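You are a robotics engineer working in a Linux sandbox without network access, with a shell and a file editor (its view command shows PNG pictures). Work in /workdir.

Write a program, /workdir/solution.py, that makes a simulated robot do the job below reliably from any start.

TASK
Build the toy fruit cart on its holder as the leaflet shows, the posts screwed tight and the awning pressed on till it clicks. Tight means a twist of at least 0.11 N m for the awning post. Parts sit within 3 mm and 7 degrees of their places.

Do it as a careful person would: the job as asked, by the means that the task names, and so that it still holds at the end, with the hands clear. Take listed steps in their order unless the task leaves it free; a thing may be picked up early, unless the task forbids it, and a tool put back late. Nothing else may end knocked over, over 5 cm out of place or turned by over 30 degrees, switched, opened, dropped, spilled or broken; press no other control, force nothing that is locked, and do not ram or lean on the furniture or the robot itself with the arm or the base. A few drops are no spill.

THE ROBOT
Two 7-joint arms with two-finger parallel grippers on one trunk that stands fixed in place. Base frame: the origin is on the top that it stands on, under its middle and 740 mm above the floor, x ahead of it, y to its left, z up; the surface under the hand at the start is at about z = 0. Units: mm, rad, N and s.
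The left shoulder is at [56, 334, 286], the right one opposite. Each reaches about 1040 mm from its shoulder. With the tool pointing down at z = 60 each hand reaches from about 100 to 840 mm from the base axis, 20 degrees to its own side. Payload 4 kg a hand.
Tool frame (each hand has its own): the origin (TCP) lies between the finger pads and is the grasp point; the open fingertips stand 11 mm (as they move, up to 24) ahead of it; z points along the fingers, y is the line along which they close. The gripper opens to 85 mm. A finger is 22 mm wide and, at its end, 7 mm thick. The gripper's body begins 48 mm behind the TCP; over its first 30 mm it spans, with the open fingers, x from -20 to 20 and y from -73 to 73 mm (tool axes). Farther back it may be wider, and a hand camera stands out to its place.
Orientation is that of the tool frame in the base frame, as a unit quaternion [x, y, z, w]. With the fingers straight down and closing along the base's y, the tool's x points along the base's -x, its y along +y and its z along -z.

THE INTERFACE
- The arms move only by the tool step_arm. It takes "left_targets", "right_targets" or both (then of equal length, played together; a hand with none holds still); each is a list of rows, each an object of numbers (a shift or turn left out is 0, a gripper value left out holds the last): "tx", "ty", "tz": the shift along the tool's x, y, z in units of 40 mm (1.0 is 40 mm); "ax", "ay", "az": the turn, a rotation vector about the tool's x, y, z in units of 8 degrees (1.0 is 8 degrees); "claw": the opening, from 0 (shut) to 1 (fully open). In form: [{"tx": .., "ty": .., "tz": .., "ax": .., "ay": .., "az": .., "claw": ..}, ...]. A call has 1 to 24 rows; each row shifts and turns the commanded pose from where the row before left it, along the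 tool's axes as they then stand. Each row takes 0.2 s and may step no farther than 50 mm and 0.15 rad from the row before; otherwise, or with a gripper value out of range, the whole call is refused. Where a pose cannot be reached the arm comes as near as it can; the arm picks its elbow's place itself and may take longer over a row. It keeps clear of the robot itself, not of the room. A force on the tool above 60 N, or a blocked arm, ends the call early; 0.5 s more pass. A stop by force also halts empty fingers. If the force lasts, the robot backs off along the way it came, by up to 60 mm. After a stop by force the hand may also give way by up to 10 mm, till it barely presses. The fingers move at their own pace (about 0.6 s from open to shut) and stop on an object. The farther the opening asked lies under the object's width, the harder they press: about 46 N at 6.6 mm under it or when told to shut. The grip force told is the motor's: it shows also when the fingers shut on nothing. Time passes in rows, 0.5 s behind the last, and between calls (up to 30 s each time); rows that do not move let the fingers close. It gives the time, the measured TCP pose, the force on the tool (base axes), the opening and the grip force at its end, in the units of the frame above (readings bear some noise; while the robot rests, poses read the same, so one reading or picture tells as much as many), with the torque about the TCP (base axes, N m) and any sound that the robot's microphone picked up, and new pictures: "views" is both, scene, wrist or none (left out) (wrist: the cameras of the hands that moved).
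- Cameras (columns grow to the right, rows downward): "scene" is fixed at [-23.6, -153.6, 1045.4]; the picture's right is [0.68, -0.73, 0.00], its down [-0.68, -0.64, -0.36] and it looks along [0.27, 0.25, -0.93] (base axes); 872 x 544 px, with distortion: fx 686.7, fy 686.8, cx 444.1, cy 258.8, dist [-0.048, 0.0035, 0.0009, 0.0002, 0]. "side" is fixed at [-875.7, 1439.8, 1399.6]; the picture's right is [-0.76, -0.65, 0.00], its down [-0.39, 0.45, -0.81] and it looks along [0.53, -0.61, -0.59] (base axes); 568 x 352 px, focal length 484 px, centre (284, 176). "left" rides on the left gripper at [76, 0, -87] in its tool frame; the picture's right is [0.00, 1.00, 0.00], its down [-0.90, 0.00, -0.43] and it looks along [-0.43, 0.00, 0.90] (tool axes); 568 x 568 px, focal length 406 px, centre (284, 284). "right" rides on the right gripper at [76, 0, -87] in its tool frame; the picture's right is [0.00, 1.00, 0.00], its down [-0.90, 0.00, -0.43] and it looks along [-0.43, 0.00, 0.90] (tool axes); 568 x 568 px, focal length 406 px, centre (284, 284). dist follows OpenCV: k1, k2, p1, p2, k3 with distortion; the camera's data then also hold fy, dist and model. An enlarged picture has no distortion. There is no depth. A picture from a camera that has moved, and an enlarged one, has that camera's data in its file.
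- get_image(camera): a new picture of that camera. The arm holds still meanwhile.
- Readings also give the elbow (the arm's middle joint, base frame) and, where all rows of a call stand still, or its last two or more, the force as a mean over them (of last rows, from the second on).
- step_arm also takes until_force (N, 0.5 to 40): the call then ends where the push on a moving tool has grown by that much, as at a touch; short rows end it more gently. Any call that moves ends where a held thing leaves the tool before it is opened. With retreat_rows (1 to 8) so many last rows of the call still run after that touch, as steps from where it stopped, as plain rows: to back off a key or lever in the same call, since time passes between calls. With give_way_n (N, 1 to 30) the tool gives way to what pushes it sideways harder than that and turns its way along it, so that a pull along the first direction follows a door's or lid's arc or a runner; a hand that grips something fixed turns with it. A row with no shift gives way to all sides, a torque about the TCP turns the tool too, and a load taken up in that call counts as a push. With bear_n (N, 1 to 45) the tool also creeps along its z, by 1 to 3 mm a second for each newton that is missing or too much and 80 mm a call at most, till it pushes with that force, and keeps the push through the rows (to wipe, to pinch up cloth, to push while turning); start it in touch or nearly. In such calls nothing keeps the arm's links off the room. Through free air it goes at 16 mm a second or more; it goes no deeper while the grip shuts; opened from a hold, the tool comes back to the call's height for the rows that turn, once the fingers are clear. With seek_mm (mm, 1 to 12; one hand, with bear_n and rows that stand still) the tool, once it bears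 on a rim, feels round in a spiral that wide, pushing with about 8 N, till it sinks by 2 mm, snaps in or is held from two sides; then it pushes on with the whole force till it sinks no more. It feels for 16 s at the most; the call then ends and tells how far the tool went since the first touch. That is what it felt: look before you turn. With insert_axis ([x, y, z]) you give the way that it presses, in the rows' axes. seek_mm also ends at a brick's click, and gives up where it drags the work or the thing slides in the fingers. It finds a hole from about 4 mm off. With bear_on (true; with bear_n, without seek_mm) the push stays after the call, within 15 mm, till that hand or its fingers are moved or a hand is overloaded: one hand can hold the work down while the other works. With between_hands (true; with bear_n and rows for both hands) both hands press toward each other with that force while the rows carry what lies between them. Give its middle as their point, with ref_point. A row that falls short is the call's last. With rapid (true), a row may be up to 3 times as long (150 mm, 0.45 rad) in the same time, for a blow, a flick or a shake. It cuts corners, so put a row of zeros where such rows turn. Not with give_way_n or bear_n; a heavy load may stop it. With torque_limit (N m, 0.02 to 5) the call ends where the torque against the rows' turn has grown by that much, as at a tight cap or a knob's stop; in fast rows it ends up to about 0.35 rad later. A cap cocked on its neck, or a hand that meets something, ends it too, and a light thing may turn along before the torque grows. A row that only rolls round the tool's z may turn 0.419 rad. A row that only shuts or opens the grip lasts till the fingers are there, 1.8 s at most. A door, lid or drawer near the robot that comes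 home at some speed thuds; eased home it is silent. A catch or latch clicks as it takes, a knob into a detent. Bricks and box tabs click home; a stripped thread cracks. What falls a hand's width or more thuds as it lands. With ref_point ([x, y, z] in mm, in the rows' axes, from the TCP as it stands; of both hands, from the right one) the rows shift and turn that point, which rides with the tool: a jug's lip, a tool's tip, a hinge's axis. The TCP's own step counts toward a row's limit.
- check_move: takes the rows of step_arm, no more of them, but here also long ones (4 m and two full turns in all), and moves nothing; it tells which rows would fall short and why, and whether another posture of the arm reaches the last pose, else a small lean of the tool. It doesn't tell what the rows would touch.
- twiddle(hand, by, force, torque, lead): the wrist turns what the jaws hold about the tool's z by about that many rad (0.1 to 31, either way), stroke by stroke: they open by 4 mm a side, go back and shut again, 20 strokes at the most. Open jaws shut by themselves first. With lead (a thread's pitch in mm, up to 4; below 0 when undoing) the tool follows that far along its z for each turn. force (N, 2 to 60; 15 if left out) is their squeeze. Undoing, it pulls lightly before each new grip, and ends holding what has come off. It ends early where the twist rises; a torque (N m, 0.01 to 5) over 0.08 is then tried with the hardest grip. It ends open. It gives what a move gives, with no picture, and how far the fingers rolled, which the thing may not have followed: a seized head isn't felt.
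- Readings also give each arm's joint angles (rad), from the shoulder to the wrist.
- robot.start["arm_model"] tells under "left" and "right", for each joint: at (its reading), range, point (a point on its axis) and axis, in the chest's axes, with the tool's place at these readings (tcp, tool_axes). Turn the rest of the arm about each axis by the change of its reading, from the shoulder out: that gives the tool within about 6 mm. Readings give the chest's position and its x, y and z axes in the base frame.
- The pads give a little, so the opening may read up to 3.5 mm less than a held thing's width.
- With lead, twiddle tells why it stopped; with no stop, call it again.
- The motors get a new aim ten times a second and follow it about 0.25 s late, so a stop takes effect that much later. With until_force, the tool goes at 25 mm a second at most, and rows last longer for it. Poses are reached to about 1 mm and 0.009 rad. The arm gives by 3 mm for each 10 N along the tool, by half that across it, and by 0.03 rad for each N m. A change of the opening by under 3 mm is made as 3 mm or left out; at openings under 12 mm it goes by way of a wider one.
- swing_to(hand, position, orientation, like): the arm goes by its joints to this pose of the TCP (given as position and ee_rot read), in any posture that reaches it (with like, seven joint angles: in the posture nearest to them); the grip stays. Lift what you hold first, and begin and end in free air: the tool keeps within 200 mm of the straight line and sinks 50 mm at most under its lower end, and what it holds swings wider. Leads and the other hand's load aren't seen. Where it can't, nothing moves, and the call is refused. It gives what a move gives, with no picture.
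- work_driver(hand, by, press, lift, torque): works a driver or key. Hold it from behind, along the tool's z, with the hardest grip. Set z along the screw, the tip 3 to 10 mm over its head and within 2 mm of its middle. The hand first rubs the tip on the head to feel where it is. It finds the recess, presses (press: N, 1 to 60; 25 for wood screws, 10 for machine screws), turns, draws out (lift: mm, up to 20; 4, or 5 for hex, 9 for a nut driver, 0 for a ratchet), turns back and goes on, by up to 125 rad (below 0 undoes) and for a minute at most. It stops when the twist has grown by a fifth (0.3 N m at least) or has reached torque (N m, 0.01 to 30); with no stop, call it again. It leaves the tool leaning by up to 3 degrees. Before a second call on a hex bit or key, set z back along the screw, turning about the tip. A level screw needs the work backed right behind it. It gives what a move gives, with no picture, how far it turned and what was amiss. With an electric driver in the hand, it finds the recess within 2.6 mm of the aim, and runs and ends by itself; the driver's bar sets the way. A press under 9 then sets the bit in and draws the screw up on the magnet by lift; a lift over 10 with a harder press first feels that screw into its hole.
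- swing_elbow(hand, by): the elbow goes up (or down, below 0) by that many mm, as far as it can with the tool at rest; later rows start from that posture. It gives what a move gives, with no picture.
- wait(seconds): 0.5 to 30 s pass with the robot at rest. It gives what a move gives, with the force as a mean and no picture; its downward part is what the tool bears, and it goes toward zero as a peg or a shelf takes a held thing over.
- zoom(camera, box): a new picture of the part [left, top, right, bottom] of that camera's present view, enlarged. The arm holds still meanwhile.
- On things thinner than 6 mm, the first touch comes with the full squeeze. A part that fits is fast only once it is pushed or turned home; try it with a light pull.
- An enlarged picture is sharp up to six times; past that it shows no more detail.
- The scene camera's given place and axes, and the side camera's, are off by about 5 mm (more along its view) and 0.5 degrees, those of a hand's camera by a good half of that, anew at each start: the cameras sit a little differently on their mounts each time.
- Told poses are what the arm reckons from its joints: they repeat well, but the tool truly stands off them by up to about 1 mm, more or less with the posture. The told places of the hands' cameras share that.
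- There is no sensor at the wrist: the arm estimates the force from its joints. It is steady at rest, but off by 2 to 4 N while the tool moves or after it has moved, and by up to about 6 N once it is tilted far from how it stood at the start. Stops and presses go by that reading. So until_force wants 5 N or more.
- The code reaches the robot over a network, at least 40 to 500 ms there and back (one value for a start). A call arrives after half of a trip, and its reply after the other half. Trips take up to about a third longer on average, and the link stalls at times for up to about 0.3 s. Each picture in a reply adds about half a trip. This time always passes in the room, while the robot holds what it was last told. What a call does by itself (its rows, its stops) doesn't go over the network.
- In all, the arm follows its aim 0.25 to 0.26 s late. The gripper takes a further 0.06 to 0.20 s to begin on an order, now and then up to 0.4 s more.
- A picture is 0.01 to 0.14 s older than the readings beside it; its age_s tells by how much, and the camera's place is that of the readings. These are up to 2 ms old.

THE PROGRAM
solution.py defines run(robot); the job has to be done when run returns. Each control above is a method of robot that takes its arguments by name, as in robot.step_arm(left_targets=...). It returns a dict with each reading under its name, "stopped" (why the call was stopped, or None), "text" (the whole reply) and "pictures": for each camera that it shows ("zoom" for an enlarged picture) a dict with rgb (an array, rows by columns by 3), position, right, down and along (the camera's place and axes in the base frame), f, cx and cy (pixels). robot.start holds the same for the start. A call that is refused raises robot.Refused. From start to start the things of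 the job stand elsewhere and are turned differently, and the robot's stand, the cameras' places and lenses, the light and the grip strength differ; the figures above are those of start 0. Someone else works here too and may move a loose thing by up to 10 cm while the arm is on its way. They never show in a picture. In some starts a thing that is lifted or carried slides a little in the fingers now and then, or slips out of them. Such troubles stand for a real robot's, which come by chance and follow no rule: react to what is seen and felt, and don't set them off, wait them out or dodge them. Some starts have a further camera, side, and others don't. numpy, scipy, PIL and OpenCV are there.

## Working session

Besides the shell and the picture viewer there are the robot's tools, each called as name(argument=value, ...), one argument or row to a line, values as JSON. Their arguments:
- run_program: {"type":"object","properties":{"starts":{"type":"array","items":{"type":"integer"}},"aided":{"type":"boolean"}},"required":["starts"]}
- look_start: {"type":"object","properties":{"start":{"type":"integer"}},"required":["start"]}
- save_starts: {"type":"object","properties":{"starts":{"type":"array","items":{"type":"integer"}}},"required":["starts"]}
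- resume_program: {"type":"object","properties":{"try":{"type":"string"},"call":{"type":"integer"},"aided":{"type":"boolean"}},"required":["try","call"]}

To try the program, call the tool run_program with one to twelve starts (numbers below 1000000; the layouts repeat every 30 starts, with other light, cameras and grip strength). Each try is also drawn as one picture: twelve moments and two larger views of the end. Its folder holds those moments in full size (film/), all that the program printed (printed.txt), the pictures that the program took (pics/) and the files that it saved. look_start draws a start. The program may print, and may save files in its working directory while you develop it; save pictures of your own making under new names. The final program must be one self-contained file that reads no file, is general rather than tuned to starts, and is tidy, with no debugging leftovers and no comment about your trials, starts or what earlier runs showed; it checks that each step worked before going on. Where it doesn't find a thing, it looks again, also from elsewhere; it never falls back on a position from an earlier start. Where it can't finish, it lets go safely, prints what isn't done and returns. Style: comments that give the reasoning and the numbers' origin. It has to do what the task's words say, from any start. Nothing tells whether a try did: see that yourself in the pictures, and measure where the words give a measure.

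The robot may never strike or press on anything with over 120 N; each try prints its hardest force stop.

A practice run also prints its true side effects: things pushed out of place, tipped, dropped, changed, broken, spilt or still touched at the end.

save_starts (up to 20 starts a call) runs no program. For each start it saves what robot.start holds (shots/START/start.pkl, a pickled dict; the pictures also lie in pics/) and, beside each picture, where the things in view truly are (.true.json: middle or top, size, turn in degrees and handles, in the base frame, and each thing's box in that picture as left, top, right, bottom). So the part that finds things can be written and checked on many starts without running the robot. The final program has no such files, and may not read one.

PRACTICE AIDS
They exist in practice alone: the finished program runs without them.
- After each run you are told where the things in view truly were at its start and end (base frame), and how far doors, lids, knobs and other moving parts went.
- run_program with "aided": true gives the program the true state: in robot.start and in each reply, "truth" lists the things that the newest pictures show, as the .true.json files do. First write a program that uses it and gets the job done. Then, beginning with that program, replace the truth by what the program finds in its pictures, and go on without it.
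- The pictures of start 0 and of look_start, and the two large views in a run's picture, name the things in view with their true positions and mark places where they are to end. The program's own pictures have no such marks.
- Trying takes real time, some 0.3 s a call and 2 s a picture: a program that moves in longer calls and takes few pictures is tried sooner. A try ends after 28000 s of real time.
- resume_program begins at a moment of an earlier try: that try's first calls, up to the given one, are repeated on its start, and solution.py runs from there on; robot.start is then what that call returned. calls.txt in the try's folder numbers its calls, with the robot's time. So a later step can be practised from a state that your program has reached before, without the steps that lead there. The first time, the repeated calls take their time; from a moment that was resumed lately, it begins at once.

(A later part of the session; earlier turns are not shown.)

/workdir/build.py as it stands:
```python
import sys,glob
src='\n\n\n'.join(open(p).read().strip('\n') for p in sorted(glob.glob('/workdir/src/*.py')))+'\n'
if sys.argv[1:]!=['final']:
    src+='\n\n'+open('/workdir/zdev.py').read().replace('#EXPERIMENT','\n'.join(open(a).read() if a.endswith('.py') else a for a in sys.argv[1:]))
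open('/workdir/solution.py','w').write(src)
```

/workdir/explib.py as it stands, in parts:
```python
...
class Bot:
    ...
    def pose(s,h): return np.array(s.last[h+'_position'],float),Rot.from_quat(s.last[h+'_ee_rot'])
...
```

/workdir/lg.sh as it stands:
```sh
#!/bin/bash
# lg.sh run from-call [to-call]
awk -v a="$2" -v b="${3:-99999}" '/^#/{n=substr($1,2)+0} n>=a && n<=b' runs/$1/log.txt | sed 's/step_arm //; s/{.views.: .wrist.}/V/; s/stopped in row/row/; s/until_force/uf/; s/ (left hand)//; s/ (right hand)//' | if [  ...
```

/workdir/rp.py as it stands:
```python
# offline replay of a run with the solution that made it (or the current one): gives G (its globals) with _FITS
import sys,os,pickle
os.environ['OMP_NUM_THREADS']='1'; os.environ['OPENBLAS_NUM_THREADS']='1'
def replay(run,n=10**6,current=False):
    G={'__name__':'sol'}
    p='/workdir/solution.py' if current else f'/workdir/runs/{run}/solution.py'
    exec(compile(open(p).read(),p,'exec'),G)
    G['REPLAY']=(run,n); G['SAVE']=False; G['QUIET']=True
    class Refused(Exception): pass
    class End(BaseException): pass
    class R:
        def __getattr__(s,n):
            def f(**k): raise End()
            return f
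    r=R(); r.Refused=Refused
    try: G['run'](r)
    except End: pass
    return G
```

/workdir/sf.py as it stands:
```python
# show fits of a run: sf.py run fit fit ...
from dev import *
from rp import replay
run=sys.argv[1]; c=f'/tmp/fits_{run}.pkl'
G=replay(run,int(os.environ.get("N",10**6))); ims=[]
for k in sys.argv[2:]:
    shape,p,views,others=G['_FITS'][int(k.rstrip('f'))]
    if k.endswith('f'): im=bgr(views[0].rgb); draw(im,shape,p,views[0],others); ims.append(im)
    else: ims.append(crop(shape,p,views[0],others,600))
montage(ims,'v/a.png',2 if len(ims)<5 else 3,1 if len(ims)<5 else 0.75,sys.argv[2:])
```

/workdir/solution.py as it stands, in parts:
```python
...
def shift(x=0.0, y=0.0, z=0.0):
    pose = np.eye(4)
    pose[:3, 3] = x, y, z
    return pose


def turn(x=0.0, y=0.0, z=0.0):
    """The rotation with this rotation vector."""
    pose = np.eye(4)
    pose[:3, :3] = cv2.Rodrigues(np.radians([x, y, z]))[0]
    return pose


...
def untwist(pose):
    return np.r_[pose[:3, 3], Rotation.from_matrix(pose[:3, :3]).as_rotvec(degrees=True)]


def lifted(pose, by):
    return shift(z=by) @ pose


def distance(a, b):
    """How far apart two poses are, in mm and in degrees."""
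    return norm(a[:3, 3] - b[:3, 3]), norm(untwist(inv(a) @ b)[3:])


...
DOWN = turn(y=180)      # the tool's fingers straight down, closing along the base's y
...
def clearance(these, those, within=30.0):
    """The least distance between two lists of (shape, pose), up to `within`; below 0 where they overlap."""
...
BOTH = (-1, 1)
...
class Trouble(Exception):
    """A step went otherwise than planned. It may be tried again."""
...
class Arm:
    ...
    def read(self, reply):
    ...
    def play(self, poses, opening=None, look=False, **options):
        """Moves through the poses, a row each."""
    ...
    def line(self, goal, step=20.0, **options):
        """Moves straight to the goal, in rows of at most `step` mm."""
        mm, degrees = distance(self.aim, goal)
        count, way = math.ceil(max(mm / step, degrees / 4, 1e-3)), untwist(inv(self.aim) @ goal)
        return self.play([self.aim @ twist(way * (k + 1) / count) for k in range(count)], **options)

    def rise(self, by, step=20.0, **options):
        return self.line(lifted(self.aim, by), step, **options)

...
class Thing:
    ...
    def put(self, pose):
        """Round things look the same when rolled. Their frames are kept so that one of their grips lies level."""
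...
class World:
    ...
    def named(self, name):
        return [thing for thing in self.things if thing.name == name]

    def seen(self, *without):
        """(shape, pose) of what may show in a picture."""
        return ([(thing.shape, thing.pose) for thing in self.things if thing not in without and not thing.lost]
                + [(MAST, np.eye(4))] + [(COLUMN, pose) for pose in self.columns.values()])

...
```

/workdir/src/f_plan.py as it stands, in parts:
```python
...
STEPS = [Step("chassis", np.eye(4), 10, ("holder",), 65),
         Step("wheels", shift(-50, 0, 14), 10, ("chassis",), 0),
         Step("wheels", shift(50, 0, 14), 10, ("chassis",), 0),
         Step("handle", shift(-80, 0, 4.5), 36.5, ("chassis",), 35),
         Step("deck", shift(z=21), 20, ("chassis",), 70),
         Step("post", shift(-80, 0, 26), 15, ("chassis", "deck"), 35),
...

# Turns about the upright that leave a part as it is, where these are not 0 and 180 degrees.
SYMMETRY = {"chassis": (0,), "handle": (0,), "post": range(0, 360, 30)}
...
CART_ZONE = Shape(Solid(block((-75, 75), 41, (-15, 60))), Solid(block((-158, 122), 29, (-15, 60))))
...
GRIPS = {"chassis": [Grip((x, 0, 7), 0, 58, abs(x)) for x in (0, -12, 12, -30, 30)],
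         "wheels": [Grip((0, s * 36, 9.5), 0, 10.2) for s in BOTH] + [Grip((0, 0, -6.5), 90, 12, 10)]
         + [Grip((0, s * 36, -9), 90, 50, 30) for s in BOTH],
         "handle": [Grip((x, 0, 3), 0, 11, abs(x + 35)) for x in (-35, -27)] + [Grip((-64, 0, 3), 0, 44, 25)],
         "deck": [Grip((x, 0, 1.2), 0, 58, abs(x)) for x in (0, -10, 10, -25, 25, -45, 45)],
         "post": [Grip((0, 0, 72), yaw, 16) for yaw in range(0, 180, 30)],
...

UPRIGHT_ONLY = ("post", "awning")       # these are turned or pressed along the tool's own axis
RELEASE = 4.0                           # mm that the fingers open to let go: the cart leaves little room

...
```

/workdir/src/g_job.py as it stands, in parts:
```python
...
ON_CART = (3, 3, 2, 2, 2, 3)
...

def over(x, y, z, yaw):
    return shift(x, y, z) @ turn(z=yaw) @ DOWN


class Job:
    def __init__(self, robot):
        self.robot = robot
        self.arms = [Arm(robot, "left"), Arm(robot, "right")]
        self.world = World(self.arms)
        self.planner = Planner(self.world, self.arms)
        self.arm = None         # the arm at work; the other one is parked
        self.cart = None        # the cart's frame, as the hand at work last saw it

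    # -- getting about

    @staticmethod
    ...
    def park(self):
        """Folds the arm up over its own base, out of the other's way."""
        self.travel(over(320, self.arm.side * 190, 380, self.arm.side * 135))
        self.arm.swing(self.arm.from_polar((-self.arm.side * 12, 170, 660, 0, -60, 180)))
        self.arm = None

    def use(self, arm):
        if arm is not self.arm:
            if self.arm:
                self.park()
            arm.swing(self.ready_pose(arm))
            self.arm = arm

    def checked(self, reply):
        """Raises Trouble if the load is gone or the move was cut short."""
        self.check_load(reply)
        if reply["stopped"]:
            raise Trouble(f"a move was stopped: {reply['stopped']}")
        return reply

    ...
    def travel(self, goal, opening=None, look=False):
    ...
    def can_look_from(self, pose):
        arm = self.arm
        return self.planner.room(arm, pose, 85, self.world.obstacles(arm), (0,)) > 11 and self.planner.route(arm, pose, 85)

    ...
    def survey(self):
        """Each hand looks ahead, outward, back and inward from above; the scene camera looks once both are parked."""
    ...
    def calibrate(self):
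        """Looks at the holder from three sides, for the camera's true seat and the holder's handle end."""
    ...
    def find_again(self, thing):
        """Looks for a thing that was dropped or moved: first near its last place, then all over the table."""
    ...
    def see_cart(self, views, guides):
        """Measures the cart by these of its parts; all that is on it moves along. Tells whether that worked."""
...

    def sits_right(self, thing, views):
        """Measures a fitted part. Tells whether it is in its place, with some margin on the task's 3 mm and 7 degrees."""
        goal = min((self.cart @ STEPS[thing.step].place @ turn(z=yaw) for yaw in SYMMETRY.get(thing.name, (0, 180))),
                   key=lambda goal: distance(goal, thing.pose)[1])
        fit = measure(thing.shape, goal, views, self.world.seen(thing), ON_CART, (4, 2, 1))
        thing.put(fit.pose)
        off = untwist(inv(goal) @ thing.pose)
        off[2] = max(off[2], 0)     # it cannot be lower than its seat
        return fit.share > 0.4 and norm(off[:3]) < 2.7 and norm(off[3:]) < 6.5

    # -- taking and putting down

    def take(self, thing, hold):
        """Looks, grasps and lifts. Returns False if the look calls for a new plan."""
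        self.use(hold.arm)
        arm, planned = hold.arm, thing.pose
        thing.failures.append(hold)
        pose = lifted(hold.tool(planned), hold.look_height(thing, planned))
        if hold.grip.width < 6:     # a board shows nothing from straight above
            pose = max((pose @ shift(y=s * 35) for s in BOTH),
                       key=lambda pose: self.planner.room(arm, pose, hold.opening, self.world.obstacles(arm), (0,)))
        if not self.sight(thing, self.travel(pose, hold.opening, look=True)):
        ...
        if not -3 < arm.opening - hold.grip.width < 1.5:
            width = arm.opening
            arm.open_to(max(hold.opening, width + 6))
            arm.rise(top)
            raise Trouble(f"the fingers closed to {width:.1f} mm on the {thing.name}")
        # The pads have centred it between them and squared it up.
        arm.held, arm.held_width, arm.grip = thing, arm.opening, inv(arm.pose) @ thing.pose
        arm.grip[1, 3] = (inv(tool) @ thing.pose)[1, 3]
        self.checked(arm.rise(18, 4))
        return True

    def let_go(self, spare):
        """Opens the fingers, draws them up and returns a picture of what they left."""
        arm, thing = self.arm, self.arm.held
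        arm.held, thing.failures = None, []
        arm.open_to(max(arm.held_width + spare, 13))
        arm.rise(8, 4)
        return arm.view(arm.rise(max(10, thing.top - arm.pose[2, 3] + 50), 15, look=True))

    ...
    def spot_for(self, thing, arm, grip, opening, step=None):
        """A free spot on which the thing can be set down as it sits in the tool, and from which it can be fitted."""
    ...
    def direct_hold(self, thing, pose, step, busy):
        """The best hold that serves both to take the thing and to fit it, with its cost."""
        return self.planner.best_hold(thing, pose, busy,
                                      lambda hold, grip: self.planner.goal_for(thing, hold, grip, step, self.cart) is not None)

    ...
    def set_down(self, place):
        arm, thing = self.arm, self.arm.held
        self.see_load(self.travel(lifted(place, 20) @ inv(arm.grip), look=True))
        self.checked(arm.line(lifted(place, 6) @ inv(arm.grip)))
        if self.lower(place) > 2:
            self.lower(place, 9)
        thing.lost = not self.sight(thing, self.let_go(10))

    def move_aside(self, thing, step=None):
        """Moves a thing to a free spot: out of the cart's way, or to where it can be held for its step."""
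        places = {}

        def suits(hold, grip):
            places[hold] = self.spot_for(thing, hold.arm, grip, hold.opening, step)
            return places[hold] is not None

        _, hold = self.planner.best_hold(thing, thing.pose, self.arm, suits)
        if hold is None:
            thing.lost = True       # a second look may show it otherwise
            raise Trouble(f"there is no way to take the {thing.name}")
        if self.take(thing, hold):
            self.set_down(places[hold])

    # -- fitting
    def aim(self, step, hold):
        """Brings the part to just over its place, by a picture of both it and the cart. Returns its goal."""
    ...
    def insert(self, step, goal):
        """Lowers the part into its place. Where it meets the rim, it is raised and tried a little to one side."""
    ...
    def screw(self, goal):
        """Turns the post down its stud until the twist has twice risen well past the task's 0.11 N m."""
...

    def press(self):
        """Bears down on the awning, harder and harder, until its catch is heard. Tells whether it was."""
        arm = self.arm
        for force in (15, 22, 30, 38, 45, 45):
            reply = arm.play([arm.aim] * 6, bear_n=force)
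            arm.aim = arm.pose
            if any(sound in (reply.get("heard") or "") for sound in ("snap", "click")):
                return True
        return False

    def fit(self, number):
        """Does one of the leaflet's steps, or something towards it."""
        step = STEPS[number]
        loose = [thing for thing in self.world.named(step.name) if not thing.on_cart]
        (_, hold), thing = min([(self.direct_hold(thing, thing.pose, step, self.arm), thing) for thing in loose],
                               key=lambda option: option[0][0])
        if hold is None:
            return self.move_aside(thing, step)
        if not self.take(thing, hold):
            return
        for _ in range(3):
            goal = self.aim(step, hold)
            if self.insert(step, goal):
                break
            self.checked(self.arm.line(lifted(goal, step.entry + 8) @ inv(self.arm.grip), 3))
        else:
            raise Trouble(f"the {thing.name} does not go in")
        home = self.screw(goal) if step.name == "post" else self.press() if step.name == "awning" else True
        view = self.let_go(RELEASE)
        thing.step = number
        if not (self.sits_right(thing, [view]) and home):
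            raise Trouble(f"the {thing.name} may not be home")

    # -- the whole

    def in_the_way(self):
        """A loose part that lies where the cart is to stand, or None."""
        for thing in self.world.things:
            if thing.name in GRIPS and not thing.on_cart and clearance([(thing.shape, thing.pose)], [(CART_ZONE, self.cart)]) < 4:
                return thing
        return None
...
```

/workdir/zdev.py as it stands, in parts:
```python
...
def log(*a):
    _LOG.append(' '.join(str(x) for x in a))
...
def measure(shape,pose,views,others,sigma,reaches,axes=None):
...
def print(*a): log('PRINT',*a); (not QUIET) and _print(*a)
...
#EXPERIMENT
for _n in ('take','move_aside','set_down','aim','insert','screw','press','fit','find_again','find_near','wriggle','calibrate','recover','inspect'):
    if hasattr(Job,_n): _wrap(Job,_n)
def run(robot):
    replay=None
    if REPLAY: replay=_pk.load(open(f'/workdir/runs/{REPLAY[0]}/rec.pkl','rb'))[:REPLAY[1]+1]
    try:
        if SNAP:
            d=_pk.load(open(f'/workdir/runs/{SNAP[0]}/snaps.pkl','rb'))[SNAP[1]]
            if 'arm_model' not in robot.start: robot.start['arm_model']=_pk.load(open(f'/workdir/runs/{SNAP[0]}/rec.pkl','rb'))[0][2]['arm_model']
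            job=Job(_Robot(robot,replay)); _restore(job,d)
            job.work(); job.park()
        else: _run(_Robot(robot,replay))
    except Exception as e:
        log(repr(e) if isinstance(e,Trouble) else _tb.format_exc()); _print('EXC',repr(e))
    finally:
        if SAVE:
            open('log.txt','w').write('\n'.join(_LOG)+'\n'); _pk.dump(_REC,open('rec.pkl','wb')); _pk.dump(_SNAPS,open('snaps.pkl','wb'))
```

```bash
cd /workdir && python3 - <<'E'
p='src/g_job.py'; s=open(p).read()
def swap(a,b,new):
    global s
    i=s.index(a); j=s.index(b,i) if b else len(s)
    s=s[:i]+new+s[j:]

swap('    def sits_right(self','    # -- taking and putting down','''    def place_of(self, thing, step):
        """The step's place, turned as nearly as may be like the thing."""
        return min((self.cart @ step.place @ turn(z=yaw) for yaw in SYMMETRY.get(thing.name, (0, 180))),
                   key=lambda place: distance(place, thing.pose)[1])

    def in_place(self, thing, step, above=0.0):
        """Is the thing in the step's place, or up to so much above it? The task allows 3 mm and 7 degrees."""
        off = untwist(inv(self.place_of(thing, step)) @ thing.pose)
        off[2] = max(off[2] - above, 0)     # it cannot be lower than its seat, though it may seem so
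        off[5] *= thing.name != "post"
        return norm(off[:3]) < 2.7 and norm(off[3:]) < 6.5

    def sits_right(self, thing, step, views):
        """Measures a part that should be in the step's place. Tells whether it is."""
        fit = measure(thing.shape, self.place_of(thing, step), views, self.world.seen(thing), ON_CART, (4, 2, 1))
        thing.put(fit.pose)
        return fit.share > 0.4 and self.in_place(thing, step)

''')
s=s.replace('"""Looks, grasps and lifts. Returns False if the look calls for a new plan."""','"""Looks and grasps. Returns False if the look calls for a new plan."""')
s=s.replace('''        self.checked(arm.rise(18, 4))
        return True

''','''        return True

    def lift(self):
        """Slowly and straight up, out of whatever the thing stands in."""
        self.checked(self.arm.rise(18, 4))

''')
s=s.replace('''        if self.take(thing, hold):
            self.set_down(places[hold])''','''        if self.take(thing, hold):
            self.lift()
            self.set_down(places[hold])''')
swap('    def press(self):',None,'''    def press(self):
        """Bears down on the awning, harder and harder, until its catch is heard. Tells whether it was."""
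        arm = self.arm

        def bear(force):
            reply = arm.play([arm.aim] * 6, bear_n=force)
            arm.aim = arm.pose
            return any(sound in (reply.get("heard") or "") for sound in ("snap", "click"))

        clicked = any(bear(force) for force in (15, 22, 30, 38, 45, 45))
        bear(7)     # eases off, to just above the force reading's error
        return clicked

    def bring(self, step, hold):
        """Carries the part from where it was grasped into its place. Returns that place."""
        arm = self.arm
        self.lift()
        for _ in range(3):
            goal = self.aim(step, hold)
            if self.insert(step, goal):
                return goal
            self.checked(arm.line(lifted(goal, step.entry + 8) @ inv(arm.grip), 3))
        raise Trouble(f"the {step.name} does not go in")

    def fit(self, number):
        """Does one of the leaflet's steps, or something towards it."""
        step = STEPS[number]
        loose = [thing for thing in self.world.named(step.name) if not thing.on_cart]
        started = [thing for thing in loose if step.name in FASTENED and self.in_place(thing, step, step.entry - 5)]
        (_, hold), thing = min([(self.direct_hold(thing, thing.pose, step, self.arm), thing) for thing in started or loose],
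                               key=lambda option: option[0][0])
        if hold is None:
            return self.move_aside(thing, step)
        if not self.take(thing, hold):
            return
        goal = self.place_of(thing, step) if started else self.bring(step, hold)
        fast = self.screw(goal) if step.name == "post" else self.press() if step.name == "awning" else True
        seated = self.sits_right(thing, step, [self.let_go(RELEASE)])
        # A second look decides about a part that does not show well from here.
        if not (fast and (seated or self.sits_right(thing, step, self.look_at_cart()))):
            thing.lost = True
            raise Trouble(f"the {thing.name} is not home")
        thing.step = number

    # -- the whole

    def in_the_way(self):
        """A loose part that lies where the cart is to stand, or None."""
        for thing in self.world.things:
            if thing.name in GRIPS and not thing.on_cart and clearance([(thing.shape, thing.pose)], [(CART_ZONE, self.cart)]) < 4:
                return thing
        return None

    def steps_to_do(self):
        return sorted(set(range(len(STEPS))) - {thing.step for thing in self.world.things})

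    def look_at_cart(self):
        """Measures the cart in pictures from both its sides, and returns them."""
        fitted = [thing for thing in self.world.things if thing.on_cart]
        top = max([thing.top for thing in fitted] + [60])
        poses = (self.cart @ turn(z=90 * s) @ shift(-0.45 * top - 35, 0, top + 60) @ DOWN for s in BOTH)
        views = [self.travel(pose, 85, look=True) for pose in poses if self.can_look_from(pose)]
        self.see_cart(views, tuple(sorted({thing.name for thing in fitted} & {"chassis", "deck"})) or ("holder",))
        return views

    def inspect(self):
        """Checks the parts that only lie on the cart and are not yet shut in. What has shifted counts as loose again."""
        fitted = [thing for thing in self.world.things if thing.on_cart]
        shut = max([thing.step + (thing.name in FASTENED) for thing in fitted if thing.name in LIDS + FASTENED] + [0])
        free = [thing for thing in fitted if thing.step >= shut]
        views = self.look_at_cart() if free else []
        for thing in free:
            if views and not self.sits_right(thing, STEPS[thing.step], views):
                thing.step, thing.lost = None, True
        self.find_lost()

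    def find_lost(self):
        for thing in self.world.things:
            if thing.lost:
                self.find_again(thing)
                for number in self.steps_to_do():
                    if STEPS[number].name == thing.name not in FASTENED and self.in_place(thing, STEPS[number]):
                        thing.step = number

    def put_down(self):
        """Frees the hand."""
        arm = self.arm
        if arm.held:
            place = self.spot_for(arm.held, arm, arm.grip, arm.opening + 10)
            if place is None:
                raise Trouble(f"there is no room to put the {arm.held.name} down")
            self.set_down(place)

    def advance(self):
        """Does the next thing that needs doing. Tells whether the cart is complete."""
        self.put_down()
        self.find_lost()
        to_do = self.steps_to_do()
        if self.unsure or not to_do or STEPS[to_do[0]].name in LIDS and to_do != self.inspected:
            self.inspect()
            self.unsure, self.inspected, to_do = False, to_do, self.steps_to_do()
        if to_do:
            thing = self.in_the_way()
            if thing and (thing.name != STEPS[to_do[0]].name or to_do[0] == 0):
                self.move_aside(thing)
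            else:
                self.fit(to_do[0])
        return not to_do

    def work(self):
        troubles = 0
        for _ in range(80):
            try:
                if self.advance():
                    return
            except (Trouble, self.robot.Refused) as trouble:
                print("Trouble:", trouble)
                troubles, self.unsure = troubles + 1, True
                if troubles == PATIENCE:
                    break
        raise Trouble("too much went wrong")

    def build(self):
        self.survey()
        for arm in reversed(self.arms):
            self.use(arm)
            self.calibrate()
        self.work()

    def stand_back(self):
        """Puts down what the hand holds, if need be right where it is, and takes the hand away."""
        arm = self.arm

        def give_up_load():
            if arm.held:
                arm.line(lifted(arm.pose, 25 - arm.pose[2, 3]), 5, until_force=6)
                self.let_go(10)

        for action in (self.put_down, give_up_load, self.park) if arm else ():
            try:
                action()
            except (Trouble, self.robot.Refused) as trouble:
                print("Trouble:", trouble)


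def run(robot):
    job = Job(robot)
    try:
        job.build()
        print("The cart is built.")
    except (Trouble, robot.Refused) as trouble:
        print(f"Stopped, as {trouble}. Not fitted:", ", ".join(STEPS[number].name for number in job.steps_to_do()))
    job.stand_back()
''')
s=s.replace('''        self.cart = None        # the cart's frame, as the hand at work last saw it
''','''        self.cart = None        # the cart's frame, as the hand at work last saw it
        self.unsure = False     # something went wrong since the cart was last inspected
        self.inspected = None   # the steps that were still to do then
''')
s=s.replace('''

def over(x, y, z, yaw):''','''
PATIENCE = 4     # so many troubles end the job


def over(x, y, z, yaw):''')
s=s.replace('UPRIGHT_ONLY','FASTENED')
open(p,'w').write(s)
p='src/f_plan.py'; s=open(p).read()
s=s.replace('''UPRIGHT_ONLY = ("post", "awning")       # these are turned or pressed along the tool's own axis
RELEASE = 4.0                           # mm''','''RELEASE = 4.0       # mm''').replace('UPRIGHT_ONLY','FASTENED')
s=s.replace('''# Turns about the upright that leave a part as it is''','''FASTENED = ("post", "awning")       # these are turned or pressed home, along the tool's own axis
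LIDS = ("deck", "awning")           # these shut the earlier parts in

# Turns about the upright that leave a part as it is''')
open(p,'w').write(s)
s=open('zdev.py').read()
s=s.replace("job.work(); job.park()","job.work(); job.stand_back()").replace("'recover','inspect'","'put_down_x','inspect','stand_back'")
open('zdev.py','w').write(s)
E
cat > st.sh <<'E'
#!/bin/bash
# short status of runs: st.sh 026
for d in runs/$1_*; do echo "--- $d calls $(grep -c '^#' $d/log.txt) $(grep -o '== move_aside [a-z]*' $d/log.txt | cut -c15- | tr '\n' ' ')"
awk '/^#/{n=$1} /^== insert/{k=$3;c=0;f=1;next} /^#/&&f&&/until_force/{c++} /^==|sits_right/{if(f&&c>2)print "   pecks",k,c;f=0} /TROUBLE|PRINT (Sto|The)|Traceback|Error|^== find_again|heard/{if(/heard/){h=$0;sub(/.*heard/,"heard",h);b=$0;sub(/.*bear_n.: /,"",b);print "  ",n,h,(/bear_n/?b+0:"")}else print "  ",n,substr($0,1,110)}' $d/log.txt | head -${2:-14}; done
E
chmod +x st.sh; python3 build.py && python3 -m pyflakes solution.py 2>/dev/null | head; ./st.sh 023 5
```

```text
--- runs/023_start11 calls 488 
   pecks orange 3
   #230 == find_again sign[459.0 216.2 4.0 y94.3 t0.0]
   #266 !! TROUBLE no clear way for the hand
   #266 == find_again sign[459.0 216.2 4.0 y94.3 t0.0]
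   #303 !! TROUBLE no clear way for the hand
--- runs/023_start2 calls 389 wheels 
   pecks orange 7
   #250 == find_again sign[452.1 192.8 4.0 y80.1 t0.0]
   #269 !! TROUBLE no clear way for the hand
   #269 == find_again sign[452.1 192.8 4.0 y80.1 t0.0]
   #289 !! TROUBLE no clear way for the hand
```

run_program(
  starts=[0,1,3,4,5,6],
)

```text
start 0: the program ran to its end; ended at 1722 s after 414 calls; force stops 0; side effects: none; picture: runs/026_start0/film.png
truly, at the start (base frame, mm): cart chassis middle [228.0, 403.0, 21.0], turned -174.0 degrees; wheel set middle [283.0, 280.0, 25.0], turned 54.0 degrees; wheel set middle [43.0, 156.0, 25.0], turned 93.0 degrees; pull handle middle [187.0, 94.0, 8.0], turned 107.0 degrees; cart deck middle [432.0, 80.0, 5.0], turned -96.0 degrees; purple fruit punnet middle [331.0, -336.0, 15.0], turned -38.0 degrees; orange fruit punnet middle [181.0, -25.0, 15.0], turned -55.0 degrees; green fruit punnet middle [92.0, -95.0, 15.0], turned -32.0 degrees; fruit sign middle [422.0, 265.0, 25.0], turned -101.0 degrees; awning post middle [508.0, -259.0, 55.0], turned -105.0 degrees; awning post middle [438.0, -332.0, 55.0], turned -93.0 degrees; striped awning middle [506.0, -148.0, 18.0], turned -10.0 degrees; sign rest middle [422.0, 265.0, 7.0], turned -101.0 degrees; leaflet middle [616.0, 213.0, 133.0], turned -91.0 degrees; wheel rest middle [425.0, 380.0, 15.0], turned -90.0 degrees
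truly, at the end (base frame, mm): cart chassis middle [345.0, 80.0, 37.0], turned -90.0 degrees; wheel set middle [345.0, 129.0, 30.0], turned -90.0 degrees; wheel set middle [347.0, 30.0, 30.0], turned -89.0 degrees; pull handle middle [344.0, 193.0, 28.0], turned -90.0 degrees; cart deck middle [345.0, 80.0, 42.0], turned -90.0 degrees; purple fruit punnet middle [345.0, 124.0, 57.0], turned 90.0 degrees; orange fruit punnet middle [345.0, 81.0, 57.0], turned 90.0 degrees; green fruit punnet middle [346.0, 36.0, 57.0], turned -90.0 degrees; fruit sign middle [422.0, 265.0, 25.0], turned -101.0 degrees; awning post middle [344.0, 160.0, 97.0], turned 171.0 degrees; awning post middle [345.0, 0.0, 97.0], turned 164.0 degrees; striped awning middle [506.0, -148.0, 18.0], turned -10.0 degrees

start 1: the program did not end by itself; ended at 1689 s after 417 calls; force stops 0; side effects: none; picture: runs/026_start1/film.png
truly, at the start (base frame, mm): cart chassis middle [265.0, 375.0, 21.0], turned 103.0 degrees; wheel set middle [441.0, 437.0, 25.0], turned -47.0 degrees; wheel set middle [266.0, 188.0, 25.0], turned -133.0 degrees; pull handle middle [128.0, 39.0, 8.0], turned 121.0 degrees; cart deck middle [393.0, -38.0, 5.0], turned -93.0 degrees; purple fruit punnet middle [375.0, -198.0, 15.0], turned -16.0 degrees; orange fruit punnet middle [96.0, -175.0, 15.0], turned 95.0 degrees; green fruit punnet middle [216.0, -250.0, 15.0], turned -158.0 degrees; fruit sign middle [408.0, 110.0, 25.0], turned -107.0 degrees; awning post middle [281.0, -389.0, 55.0], turned -97.0 degrees; awning post middle [241.0, -338.0, 55.0], turned -95.0 degrees; striped awning middle [507.0, -316.0, 18.0], turned -14.0 degrees; leaflet middle [569.0, 120.0, 133.0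], turned -90.0 degrees; sign rest middle [408.0, 110.0, 7.0], turned -107.0 degrees; wheel rest middle [375.0, 280.0, 15.0], turned -90.0 degrees; taped carton middle [600.0, 470.0, 55.0], turned -88.0 degrees
truly, at the end (base frame, mm): cart chassis middle [295.0, -20.0, 37.0], turned -90.0 degrees; wheel set middle [295.0, -70.0, 30.0], turned -90.0 degrees; wheel set middle [295.0, 30.0, 30.0], turned 90.0 degrees; pull handle middle [296.0, 93.0, 28.0], turned -93.0 degrees; cart deck middle [295.0, -20.0, 42.0], turned -90.0 degrees; purple fruit punnet middle [294.0, 24.0, 57.0], turned 90.0 degrees; orange fruit punnet middle [296.0, -21.0, 57.0], turned 90.0 degrees; green fruit punnet middle [295.0, -65.0, 57.0], turned -90.0 degrees; fruit sign middle [408.0, 110.0, 25.0], turned -107.0 degrees; awning post middle [295.0, -100.0, 97.0], turned -70.0 degrees; awning post middle [295.0, 60.0, 97.0], turned 59.0 degrees; striped awning middle [507.0, -316.0, 18.0], turned -14.0 degrees; sign rest middle [408.0, 110.0, 7.0], turned -107.0 degrees; leaflet middle [569.0, 120.0, 133.0], turned -90.0 degrees; wheel rest middle [375.0, 280.0, 15.0], turned -90.0 degrees

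start 3: the program ran to its end; ended at 227 s after 59 calls; force stops 0; side effects: none; picture: runs/026_start3/film.png
truly, at the start (base frame, mm): cart chassis middle [307.0, 241.0, 21.0], turned -88.0 degrees; wheel set middle [459.0, 248.0, 26.0], turned -93.0 degrees; wheel set middle [420.0, 373.0, 25.0], turned 105.0 degrees; pull handle middle [243.0, 54.0, 8.0], turned 83.0 degrees; cart deck middle [459.0, -172.0, 5.0], turned -87.0 degrees; purple fruit punnet middle [316.0, -492.0, 15.0], turned 80.0 degrees; orange fruit punnet middle [183.0, -236.0, 15.0], turned -147.0 degrees; green fruit punnet middle [263.0, -373.0, 15.0], turned 12.0 degrees; fruit sign middle [382.0, 153.0, 25.0], turned -83.0 degrees; awning post middle [360.0, -329.0, 55.0], turned -70.0 degrees; awning post middle [433.0, -448.0, 55.0], turned -103.0 degrees; striped awning middle [597.0, -377.0, 18.0], turned -13.0 degrees; leaflet middle [618.0, 38.0, 133.0], turned -91.0 degrees; sign rest middle [382.0, 153.0, 7.0], turned -83.0 degrees; wheel rest middle [458.0, 213.0, 15.0], turned -93.0 degrees; taped carton middle [650.0, 420.0, 55.0], turned -88.0 degrees
truly, at the end (base frame, mm): cart chassis middle [307.0, 241.0, 21.0], turned -88.0 degrees; wheel set middle [459.0, 248.0, 26.0], turned -93.0 degrees; wheel set middle [420.0, 373.0, 25.0], turned 105.0 degrees; pull handle middle [243.0, 54.0, 8.0], turned 83.0 degrees; cart deck middle [459.0, -172.0, 5.0], turned -87.0 degrees; purple fruit punnet middle [316.0, -492.0, 15.0], turned 80.0 degrees; orange fruit punnet middle [183.0, -236.0, 15.0], turned -147.0 degrees; green fruit punnet middle [263.0, -373.0, 15.0], turned 12.0 degrees; fruit sign middle [382.0, 153.0, 25.0], turned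 -83.0 degrees; awning post middle [360.0, -329.0, 55.0], turned -70.0 degrees; awning post middle [433.0, -448.0, 55.0], turned -103.0 degrees; striped awning middle [597.0, -377.0, 18.0], turned -13.0 degrees

start 4: the program ran to its end; ended at 237 s after 58 calls; force stops 0; side effects: none; picture: runs/026_start4/film.png
truly, at the start (base frame, mm): cart chassis middle [237.0, 315.0, 21.0], turned 109.0 degrees; wheel set middle [421.0, 339.0, 26.0], turned -86.0 degrees; wheel set middle [363.0, 141.0, 27.0], turned -15.0 degrees; pull handle middle [251.0, 166.0, 8.0], turned -160.0 degrees; cart deck middle [456.0, 25.0, 5.0], turned -87.0 degrees; purple fruit punnet middle [525.0, -414.0, 15.0], turned -91.0 degrees; orange fruit punnet middle [219.0, -236.0, 15.0], turned -9.0 degrees; green fruit punnet middle [270.0, -67.0, 15.0], turned -79.0 degrees; fruit sign middle [450.0, 177.0, 25.0], turned -87.0 degrees; awning post middle [453.0, -288.0, 55.0], turned -112.0 degrees; awning post middle [362.0, -335.0, 55.0], turned -101.0 degrees; striped awning middle [594.0, -220.0, 18.0], turned -22.0 degrees; leaflet middle [614.0, 170.0, 133.0], turned -91.0 degrees; sign rest middle [450.0, 177.0, 7.0], turned -87.0 degrees; wheel rest middle [424.0, 303.0, 15.0], turned -86.0 degrees
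truly, at the end (base frame, mm): cart chassis middle [237.0, 315.0, 21.0], turned 109.0 degrees; wheel set middle [421.0, 339.0, 26.0], turned -86.0 degrees; wheel set middle [363.0, 141.0, 27.0], turned -15.0 degrees; pull handle middle [251.0, 166.0, 8.0], turned -160.0 degrees; cart deck middle [456.0, 25.0, 5.0], turned -87.0 degrees; purple fruit punnet middle [525.0, -414.0, 15.0], turned -91.0 degrees; orange fruit punnet middle [219.0, -236.0, 15.0], turned -9.0 degrees; green fruit punnet middle [270.0, -67.0, 15.0], turned -79.0 degrees; fruit sign middle [450.0, 177.0, 25.0], turned -87.0 degrees; awning post middle [453.0, -288.0, 55.0], turned -112.0 degrees; awning post middle [362.0, -335.0, 55.0], turned -101.0 degrees; striped awning middle [594.0, -220.0, 18.0], turned -22.0 degrees

start 5: the program ran to its end; ended at 2367 s after 559 calls; force stops 0; side effects: none; picture: runs/026_start5/film.png
truly, at the start (base frame, mm): cart chassis middle [245.0, 260.0, 21.0], turned 135.0 degrees; wheel set middle [460.0, 423.0, 25.0], turned -111.0 degrees; wheel set middle [297.0, 59.0, 25.0], turned 61.0 degrees; pull handle middle [119.0, 130.0, 8.0], turned -176.0 degrees; cart deck middle [401.0, -123.0, 5.0], turned -95.0 degrees; purple fruit punnet middle [188.0, -391.0, 15.0], turned 10.0 degrees; orange fruit punnet middle [48.0, -158.0, 15.0], turned 71.0 degrees; green fruit punnet middle [209.0, -222.0, 15.0], turned -28.0 degrees; fruit sign middle [413.0, 115.0, 25.0], turned -97.0 degrees; awning post middle [430.0, -363.0, 55.0], turned -79.0 degrees; awning post middle [344.0, -447.0, 55.0], turned -54.0 degrees; striped awning middle [582.0, -229.0, 18.0], turned -77.0 degrees; leaflet middle [569.0, 120.0,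 133.0], turned -90.0 degrees; sign rest middle [413.0, 115.0, 7.0], turned -97.0 degrees; wheel rest middle [375.0, 280.0, 15.0], turned -90.0 degrees; taped carton middle [600.0, 470.0, 55.0], turned -88.0 degrees
truly, at the end (base frame, mm): cart chassis middle [295.0, -20.0, 37.0], turned -90.0 degrees; wheel set middle [296.0, -70.0, 30.0], turned -90.0 degrees; wheel set middle [296.0, 30.0, 30.0], turned -90.0 degrees; pull handle middle [295.0, 93.0, 28.0], turned -92.0 degrees; cart deck middle [294.0, -20.0, 42.0], turned 90.0 degrees; purple fruit punnet middle [295.0, 23.0, 57.0], turned 90.0 degrees; orange fruit punnet middle [294.0, -21.0, 57.0], turned 90.0 degrees; green fruit punnet middle [295.0, -65.0, 57.0], turned -90.0 degrees; fruit sign middle [413.0, 115.0, 25.0], turned -97.0 degrees; awning post middle [295.0, -100.0, 97.0], turned -162.0 degrees; awning post middle [294.0, 60.0, 97.0], turned -152.0 degrees; striped awning middle [582.0, -229.0, 18.0], turned -77.0 degrees

start 6: the program ran to its end; ended at 1939 s after 480 calls; force stops 0; side effects: none; picture: runs/026_start6/film.png
truly, at the start (base frame, mm): cart chassis middle [306.0, 215.0, 21.0], turned -89.0 degrees; wheel set middle [435.0, 379.0, 25.0], turned 63.0 degrees; wheel set middle [76.0, 169.0, 25.0], turned -92.0 degrees; pull handle middle [95.0, -3.0, 8.0], turned 104.0 degrees; cart deck middle [437.0, -133.0, 5.0], turned -92.0 degrees; purple fruit punnet middle [178.0, -172.0, 15.0], turned 36.0 degrees; orange fruit punnet middle [216.0, -323.0, 15.0], turned 170.0 degrees; green fruit punnet middle [514.0, -245.0, 15.0], turned -97.0 degrees; fruit sign middle [450.0, 34.0, 25.0], turned -77.0 degrees; awning post middle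 [366.0, -264.0, 55.0], turned -65.0 degrees; awning post middle [358.0, -401.0, 55.0], turned -115.0 degrees; striped awning middle [590.0, -362.0, 18.0], turned -160.0 degrees; leaflet middle [612.0, 73.0, 133.0], turned -90.0 degrees; sign rest middle [450.0, 34.0, 7.0], turned -77.0 degrees; wheel rest middle [437.0, 238.0, 15.0], turned -66.0 degrees
truly, at the end (base frame, mm): cart chassis middle [345.0, -70.0, 37.0], turned -91.0 degrees; wheel set middle [344.0, -120.0, 30.0], turned 89.0 degrees; wheel set middle [345.0, -20.0, 30.0], turned -91.0 degrees; pull handle middle [346.0, 43.0, 28.0], turned -92.0 degrees; cart deck middle [345.0, -70.0, 42.0], turned -91.0 degrees; purple fruit punnet middle [346.0, -26.0, 57.0], turned -90.0 degrees; orange fruit punnet middle [346.0, -70.0, 57.0], turned 89.0 degrees; green fruit punnet middle [345.0, -113.0, 57.0], turned -90.0 degrees; fruit sign middle [450.0, 34.0, 25.0], turned -77.0 degrees; awning post middle [345.0, 10.0, 97.0], turned -143.0 degrees; awning post middle [344.0, -150.0, 97.0], turned 160.0 degrees; striped awning middle [590.0, -362.0, 18.0], turned -160.0 degrees
```

```bash
cd /workdir && ./st.sh 026
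```

```text
--- runs/026_start0 calls 414 
   #38 !! TROUBLE the chassis slipped out of the fingers
   #38 == find_again chassis[281.7 336.8 76.5 y-151.1 t7.7]
   pecks orange 3
   #220 == find_again purple[344.9 122.9 42.9 y-89.5 t0.4]
   #282 !! TROUBLE the purple cannot be found
   #282 == find_again purple[344.9 122.9 42.9 y-89.5 t0.4]
   #345 !! TROUBLE the purple cannot be found
   #345 == find_again purple[344.9 122.9 42.9 y-89.5 t0.4]
   #349 == find_again orange[345.4 80.2 42.6 y-89.9 t0.3]
   #412 !! TROUBLE the orange cannot be found
   #412 PRINT Stopped, as too much went wrong. Not fitted: orange, awning, sign
--- runs/026_start1 calls  
--- runs/026_start3 calls 59 
   #57 PRINT Stopped, as not found: sign. Not fitted: chassis, wheels, wheels, handle, deck, post, post, purple, oran
--- runs/026_start4 calls 58 
   #56 PRINT Stopped, as not found: sign. Not fitted: chassis, wheels, wheels, handle, deck, post, post, purple, oran
--- runs/026_start5 calls 559 wheels purple 
   #99 == find_again handle[85.4 130.8 -0.0 y-176.1 t0.0]
   #248 == find_again purple[294.8 23.3 42.4 y-89.9 t0.4]
   #324 !! TROUBLE the purple cannot be found
   #324 == find_again purple[294.8 23.3 42.4 y-89.9 t0.4]
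   #402 !! TROUBLE the purple cannot be found
   #402 == find_again purple[294.8 23.3 42.4 y-89.9 t0.4]
   #479 !! TROUBLE the purple cannot be found
   #479 == find_again purple[294.8 23.3 42.4 y-89.9 t0.4]
   #557 !! TROUBLE the purple cannot be found
   #557 PRINT Stopped, as too much went wrong. Not fitted: purple, orange, awning, sign
--- runs/026_start6 calls 480 
   #101 !! TROUBLE the handle is not home
   #101 == find_again handle[344.6 9.6 23.4 y-91.5 t2.7]
   #161 !! TROUBLE the handle cannot be found
   #161 == find_again handle[344.6 9.6 23.4 y-91.5 t2.7]
   pecks orange 3
   #328 == find_again green[508.8 -240.6 -0.0 y82.9 t0.0]
   #348 == find_again purple[345.8 -25.1 42.9 y-90.6 t0.5]
   #413 !! TROUBLE the purple cannot be found
   #413 == find_again purple[345.8 -25.1 42.9 y-90.6 t0.5]
   #478 !! TROUBLE the purple cannot be found
   #478 PRINT Stopped, as too much went wrong. Not fitted: purple, orange, awning, signgrep: runs/026_start1/log.txt: No such file or directory
grep: runs/026_start1/log.txt: No such file or directory
awk: fatal: cannot open file `runs/026_start1/log.txt' for reading: No such file or directory
```

```bash
cd /workdir && cat runs/026_start1/printed.txt | tail -3; tail -3 runs/026_start1/calls.txt; ls -la runs/026_start*/rec.pkl; free -m | head -2; W=160 ./lg.sh 026_start0 216 224 | head -40; W=160 ./lg.sh 026_start6 96 105 | head -30
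```

```text
415 1679.8 s step_arm
416 1684.4 s step_arm
417 1689.1 s step_arm
-rw-r--r-- 1 agent agent 182847627 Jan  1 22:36 runs/026_start0/rec.pkl
-rw-r--r-- 1 agent agent  32677835 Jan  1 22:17 runs/026_start3/rec.pkl
-rw-r--r-- 1 agent agent  32675659 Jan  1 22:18 runs/026_start4/rec.pkl
-rw-r--r-- 1 agent agent 260799892 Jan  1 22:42 runs/026_start5/rec.pkl
-rw-r--r-- 1 agent agent 211133529 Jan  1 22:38 runs/026_start6/rec.pkl
               total        used        free      shared  buff/cache   available
Mem:            3984         330        3431          13         448        3654
#216 left n2  t=824 [346.7 34.4 83.2 y90.6 t0.8] w47.6 F[-0.2  0.9  0.3]  
#217 left n4 V t=826 [346.1 34.5 123.0 y90.6 t0.9] w47.6 F[ 1.  -0.3 -1.5]  
   sits_right green [346.0 36.2 41.7 y90.4 t0.3] d[ 0.35  0.58 -1.08  0.02 -0.9  -0.03] share 0.83 score 0.40 fit70
== inspect
#218 left n18 V t=830 [450.1 79.6 227.0 y-179.9 t0.9] w85.2 F[-0.6  0.9 -2.1]  
#219 left n24  t=836 [259.5 75.1 229.4 y15.4 t0.5] w85.2 F[ 0.9  1.7 -1.8]  
#220 left n4 V t=838 [243.9 79.1 229.6 y0.5 t0.3] w85.2 F[ 0.3  0.7 -0.7]  
   see_cart guide [345.1 79.5 16.4 y-89.6 t0.2] d[ 0.21 -0.06  0.41 -0.11  0.13  0.04] share 0.68 score 0.19 fit71
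   sits_right purple [344.9 122.9 42.9 y-89.5 t0.4] d[ 0.07 -0.57  0.56 -0.27 -0.2   0.04] share 0.37 score 0.24 fit72
   sits_right orange [345.4 80.2 42.6 y-89.9 t0.3] d[ 0.32  0.52  0.23  0.33  0.03 -0.35] share 0.34 score 0.22 fit73
   sits_right green [346.2 35.3 42.8 y90.6 t0.4] d[ 0.69 -0.26  0.33 -0.17 -0.36  0.19] share 0.51 score 0.26 fit74
== find_again purple[344.9 122.9 42.9 y-89.5 t0.4]
== find_near purple[344.9 122.9 42.9 y-89.5 t0.4] 
#221 left n5 V t=840 [296.9 102.2 229.3 y16.1 t0.3] w85.2 F[-2.  -0.6  0. ]  
#222 left n22 V t=846 [387.3 92.4 230.0 y144.0 t0.2] w85.2 F[-0.8 -0.4 -1.4]  
#223 left n20 V t=851 [350.4 174.4 229.8 y-88.1 t0.3] w85.2 F[-1.8 -0.9 -1.3]  
   tumbled purple [342.3 121.1 42.0 y0.9 t8.7] d[-1.48  1.95 -2.3   3.64  4.67  0.13] share 0.32 score 0.13 fit75
   tumbled purple [345.0 123.3 65.8 y1.5 t2.7] d[-1.16  2.8  -8.31  9.76  0.58  0.6 ] share 0.18 score 0.11 fit76
   tumbled purple [345.0 123.3 65.8 y-178.5 t2.7] d[-1.16  2.8  -8.31  9.76  0.58  0.6 ] share 0.18 score 0.11 fit77
   tumbled purple [342.3 121.1 42.0 y-179.1 t8.7] d[-1.48  1.95 -2.3   3.64  4.67  0.13] share 0.32 score 0.13 fit78
   tumbled purple [345.1 123.1 42.3 y90.5 t0.4] d[-0.39  2.57 -1.77  8.77 -1.93 -0.19] share 0.53 score 0.29 fit79
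#224 left n24  t=858 [298.8 52.4 330.0 y125.9 t0.4] w85.2 F[-0.8  0.5 -0.9]   cpu2
#96 left n1  t=287 [347.7 78.9 45.8 y-91.6 t16.7] w47.1 F[ 0.2 -1.5  0.8]  
#97 left n2  t=288 [348.6 77.3 52.5 y-91.7 t16.8] w47.1 F[ 1.2  0.2 -1.3]  
#98 left n4 V t=290 [348.1 78.1 85.2 y-91.7 t16.8] w47.1 F[ 1.2 -0.5 -2.1]  
   sits_right handle [345.0 12.6 22.4 y-92.2 t3.7] d[-0.8   2.05  3.95  3.41  1.43 -0.42] share 0.12 score 0.09 fit23
#99 left n20 V t=295 [406.2 -71.7 134.8 y178.6 t0.4] w85.2 F[-0.1 -0.5 -0.2]  
#100 left n24  t=300 [296.1 -70.7 141.6 y19.7 t0.4] w85.2 F[ 0.2 -1.3 -1.2]  
#101 left n7 V t=302 [282.1 -68.3 136.0 y-1.8 t0.2] w85.2 F[0.5 1.4 0.7]  
   see_cart guide [344.6 -69.6 16.8 y-91.3 t0.0] d[ 0.81  0.4   0.81 -0.   -0.04  0.43] share 0.55 score 0.19 fit24
   sits_right handle [344.6 9.6 23.4 y-91.5 t2.7] d[-1.35 -0.85  2.17  0.15  2.74 -0.24] share 0.13 score 0.06 fit25
!! TROUBLE the handle is not home
PRINT Trouble: the handle is not home
== find_again handle[344.6 9.6 23.4 y-91.5 t2.7]
== find_near handle[344.6 9.6 23.4 y-91.5 t2.7] 
#102 left n9 V t=305 [295.8 29.8 230.0 y8.1 t0.3] w85.2 F[ 1.6 -2.  -0.2]  
#103 left n19 V t=310 [382.3 5.6 229.7 y134.8 t0.3] w85.2 F[ 1.   0.3 -0.5]  
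#104 left n19 V t=315 [359.2 92.6 230.6 y-98.5 t0.1] w85.2 F[ 1.1  0.  -0.7]  
   tumbled handle [348.6 9.4 49.1 y-91.8 t31.1] d[-1.35 -0.13  3.53  5.01 14.56 -5.43] share 0.38 score 0.12 fit26
   tumbled handle [342.8 13.8 60.3 y-92.7 t34.7] d[-0.16 -0.74  1.7   3.96 10.91 -5.  ] share 0.37 score 0.15 fit27
   tumbled handle [344.9 75.4 35.8 y87.3 t49.9] d[ 0.82 -0.54  1.96  2.28 -5.24  1.62] share 0.20 score 0.08 fit28
   tumbled handle [352.8 71.8 28.4 y87.5 t49.6] d[-1.65  0.12  4.22  2.11 -4.75  1.65] share 0.19 score 0.08 fit29
   tumbled handle [377.4 49.3 54.9 y19.4 t52.1] d[ 1.29  0.59 -3.88 -0.76 -6.31  0.23] share 0.07 score 0.03 fit30
#105 left n24  t=323 [286.8 16.6 329.3 y112.6 t0.4] w85.2 F[ 1.3  1.2 -0.2]   cpu2
```

```bash
cd /workdir && W=160 ./lg.sh 026_start6 80 95 | head -40; N=222 python3 sf.py 026_start0 72 72f 73 74 && cp v/a.png v/b.png; N=103 python3 sf.py 026_start6 20f 22f 23f 25f
```

```text
#80 left n4 V t=245 [378.8 -118.6 104.7 y89.0 t1.5] w13.9 F[ 1.  -0.2 -2.4]  
   sits_right wheels [343.5 -119.2 30.7 y88.4 t0.2] d[-0.34 -0.7   0.27 -0.22  0.09 -0.02] share 0.67 score 0.38 fit18
== fit 3
== take handle[85.7 32.9 -0.0 y103.7 t0.0] left lean-16 flip0 ((-64, 0, 3), 0, 44) o58
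#81 left n20 V t=252 [102.8 -33.5 59.9 y103.6 t15.9] w58.3 F[-0.7  0.6 -2. ]   cpu2
   sight handle [86.7 30.4 0.8 y103.3 t0.2] d[ 0.86 -2.55  0.7   0.23  0.05 -0.42] share 0.94 score 0.39 fit19
#82 left n1  t=253 [103.1 -37.7 47.8 y103.0 t16.2] w58.3 F[ 0.2 -0.2 -1.2]  
#83 left n6 {'uf': 10} t=255 [102.9 -37.5 26.9 y103.5 t16.5] w58.3 F[ 0.7  0.3 -1.6]  
#84 left n1  t=256 [103.1 -37.4 27.0 y103.5 t16.4] w43.1 F[ 0.4  0.1 -1.5]  
#85 left n5  t=258 [102.8 -37.8 45.5 y103.5 t16.5] w43.1 F[ 1.9 -1.3 -2.2]  
== aim handle left lean-16 flip0 ((-64, 0, 3), 0, 44) o58
#86 left n24  t=265 [287.1 50.0 91.8 y-120.3 t12.5] w43.1 F[ 0.2  0.8 -1.1]  
#87 left n8 V t=267 [314.6 81.7 104.4 y-91.6 t16.1] w43.1 F[ 1.6 -0.4 -1.6]  
   see_load handle [312.9 13.4 78.0 y-91.4 t0.4] d[ 0.97 -0.22 -0.86 -0.18  0.26 -0.31] share 0.86 score 0.42 fit20
   see_cart guide [343.8 -70.0 15.9 y-91.7 t0.1] d[-1.39 -1.43 -0.05 -0.02  0.07 -0.13] share 0.81 score 0.35 fit21
#88 left n3  t=269 [348.4 78.6 102.8 y-91.6 t16.6] w43.1 F[ 0.5  0.1 -0.7]  
#89 left n4 V t=270 [348.2 78.4 89.3 y-91.6 t16.5] w43.1 F[ 0.9  0.3 -0.4]  
   see_load handle [346.2 10.2 63.5 y-91.6 t0.0] d[ 0.22 -0.07 -0.14  0.04  0.03  0.11] share 0.82 score 0.40 fit22
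#90 left n2  t=271 [348.6 78.2 85.7 y-91.6 t16.5] w43.1 F[ 0.8 -0.5 -0.7]  
== insert handle 
== wriggle  
#91 left n8  t=274 [348.9 79.0 64.8 y-91.5 t16.8] w43.1 F[0.6 1.3 0.5]  
#92 left n24  t=279 [346.3 77.8 60.0 y-92.0 t16.3] w43.1 F[ 0.3  0.9 -2. ]  
#93 left n13  t=282 [347.7 77.9 58.5 y-92.0 t16.3] w43.1 F[ 1.2  0.1 -1.3]  
#94 left n8 {'uf': 6} t=284 [347.7 78.6 50.4 y-92.1 t16.4] w43.1 F[ 0.9 -0.1  0. ] row 6: TOUCH 
#95 left n4 {'uf': 9} t=286 [347.7 78.9 45.7 y-91.7 t16.8] w43.1 F[-1.1  3.   3.2]  
```

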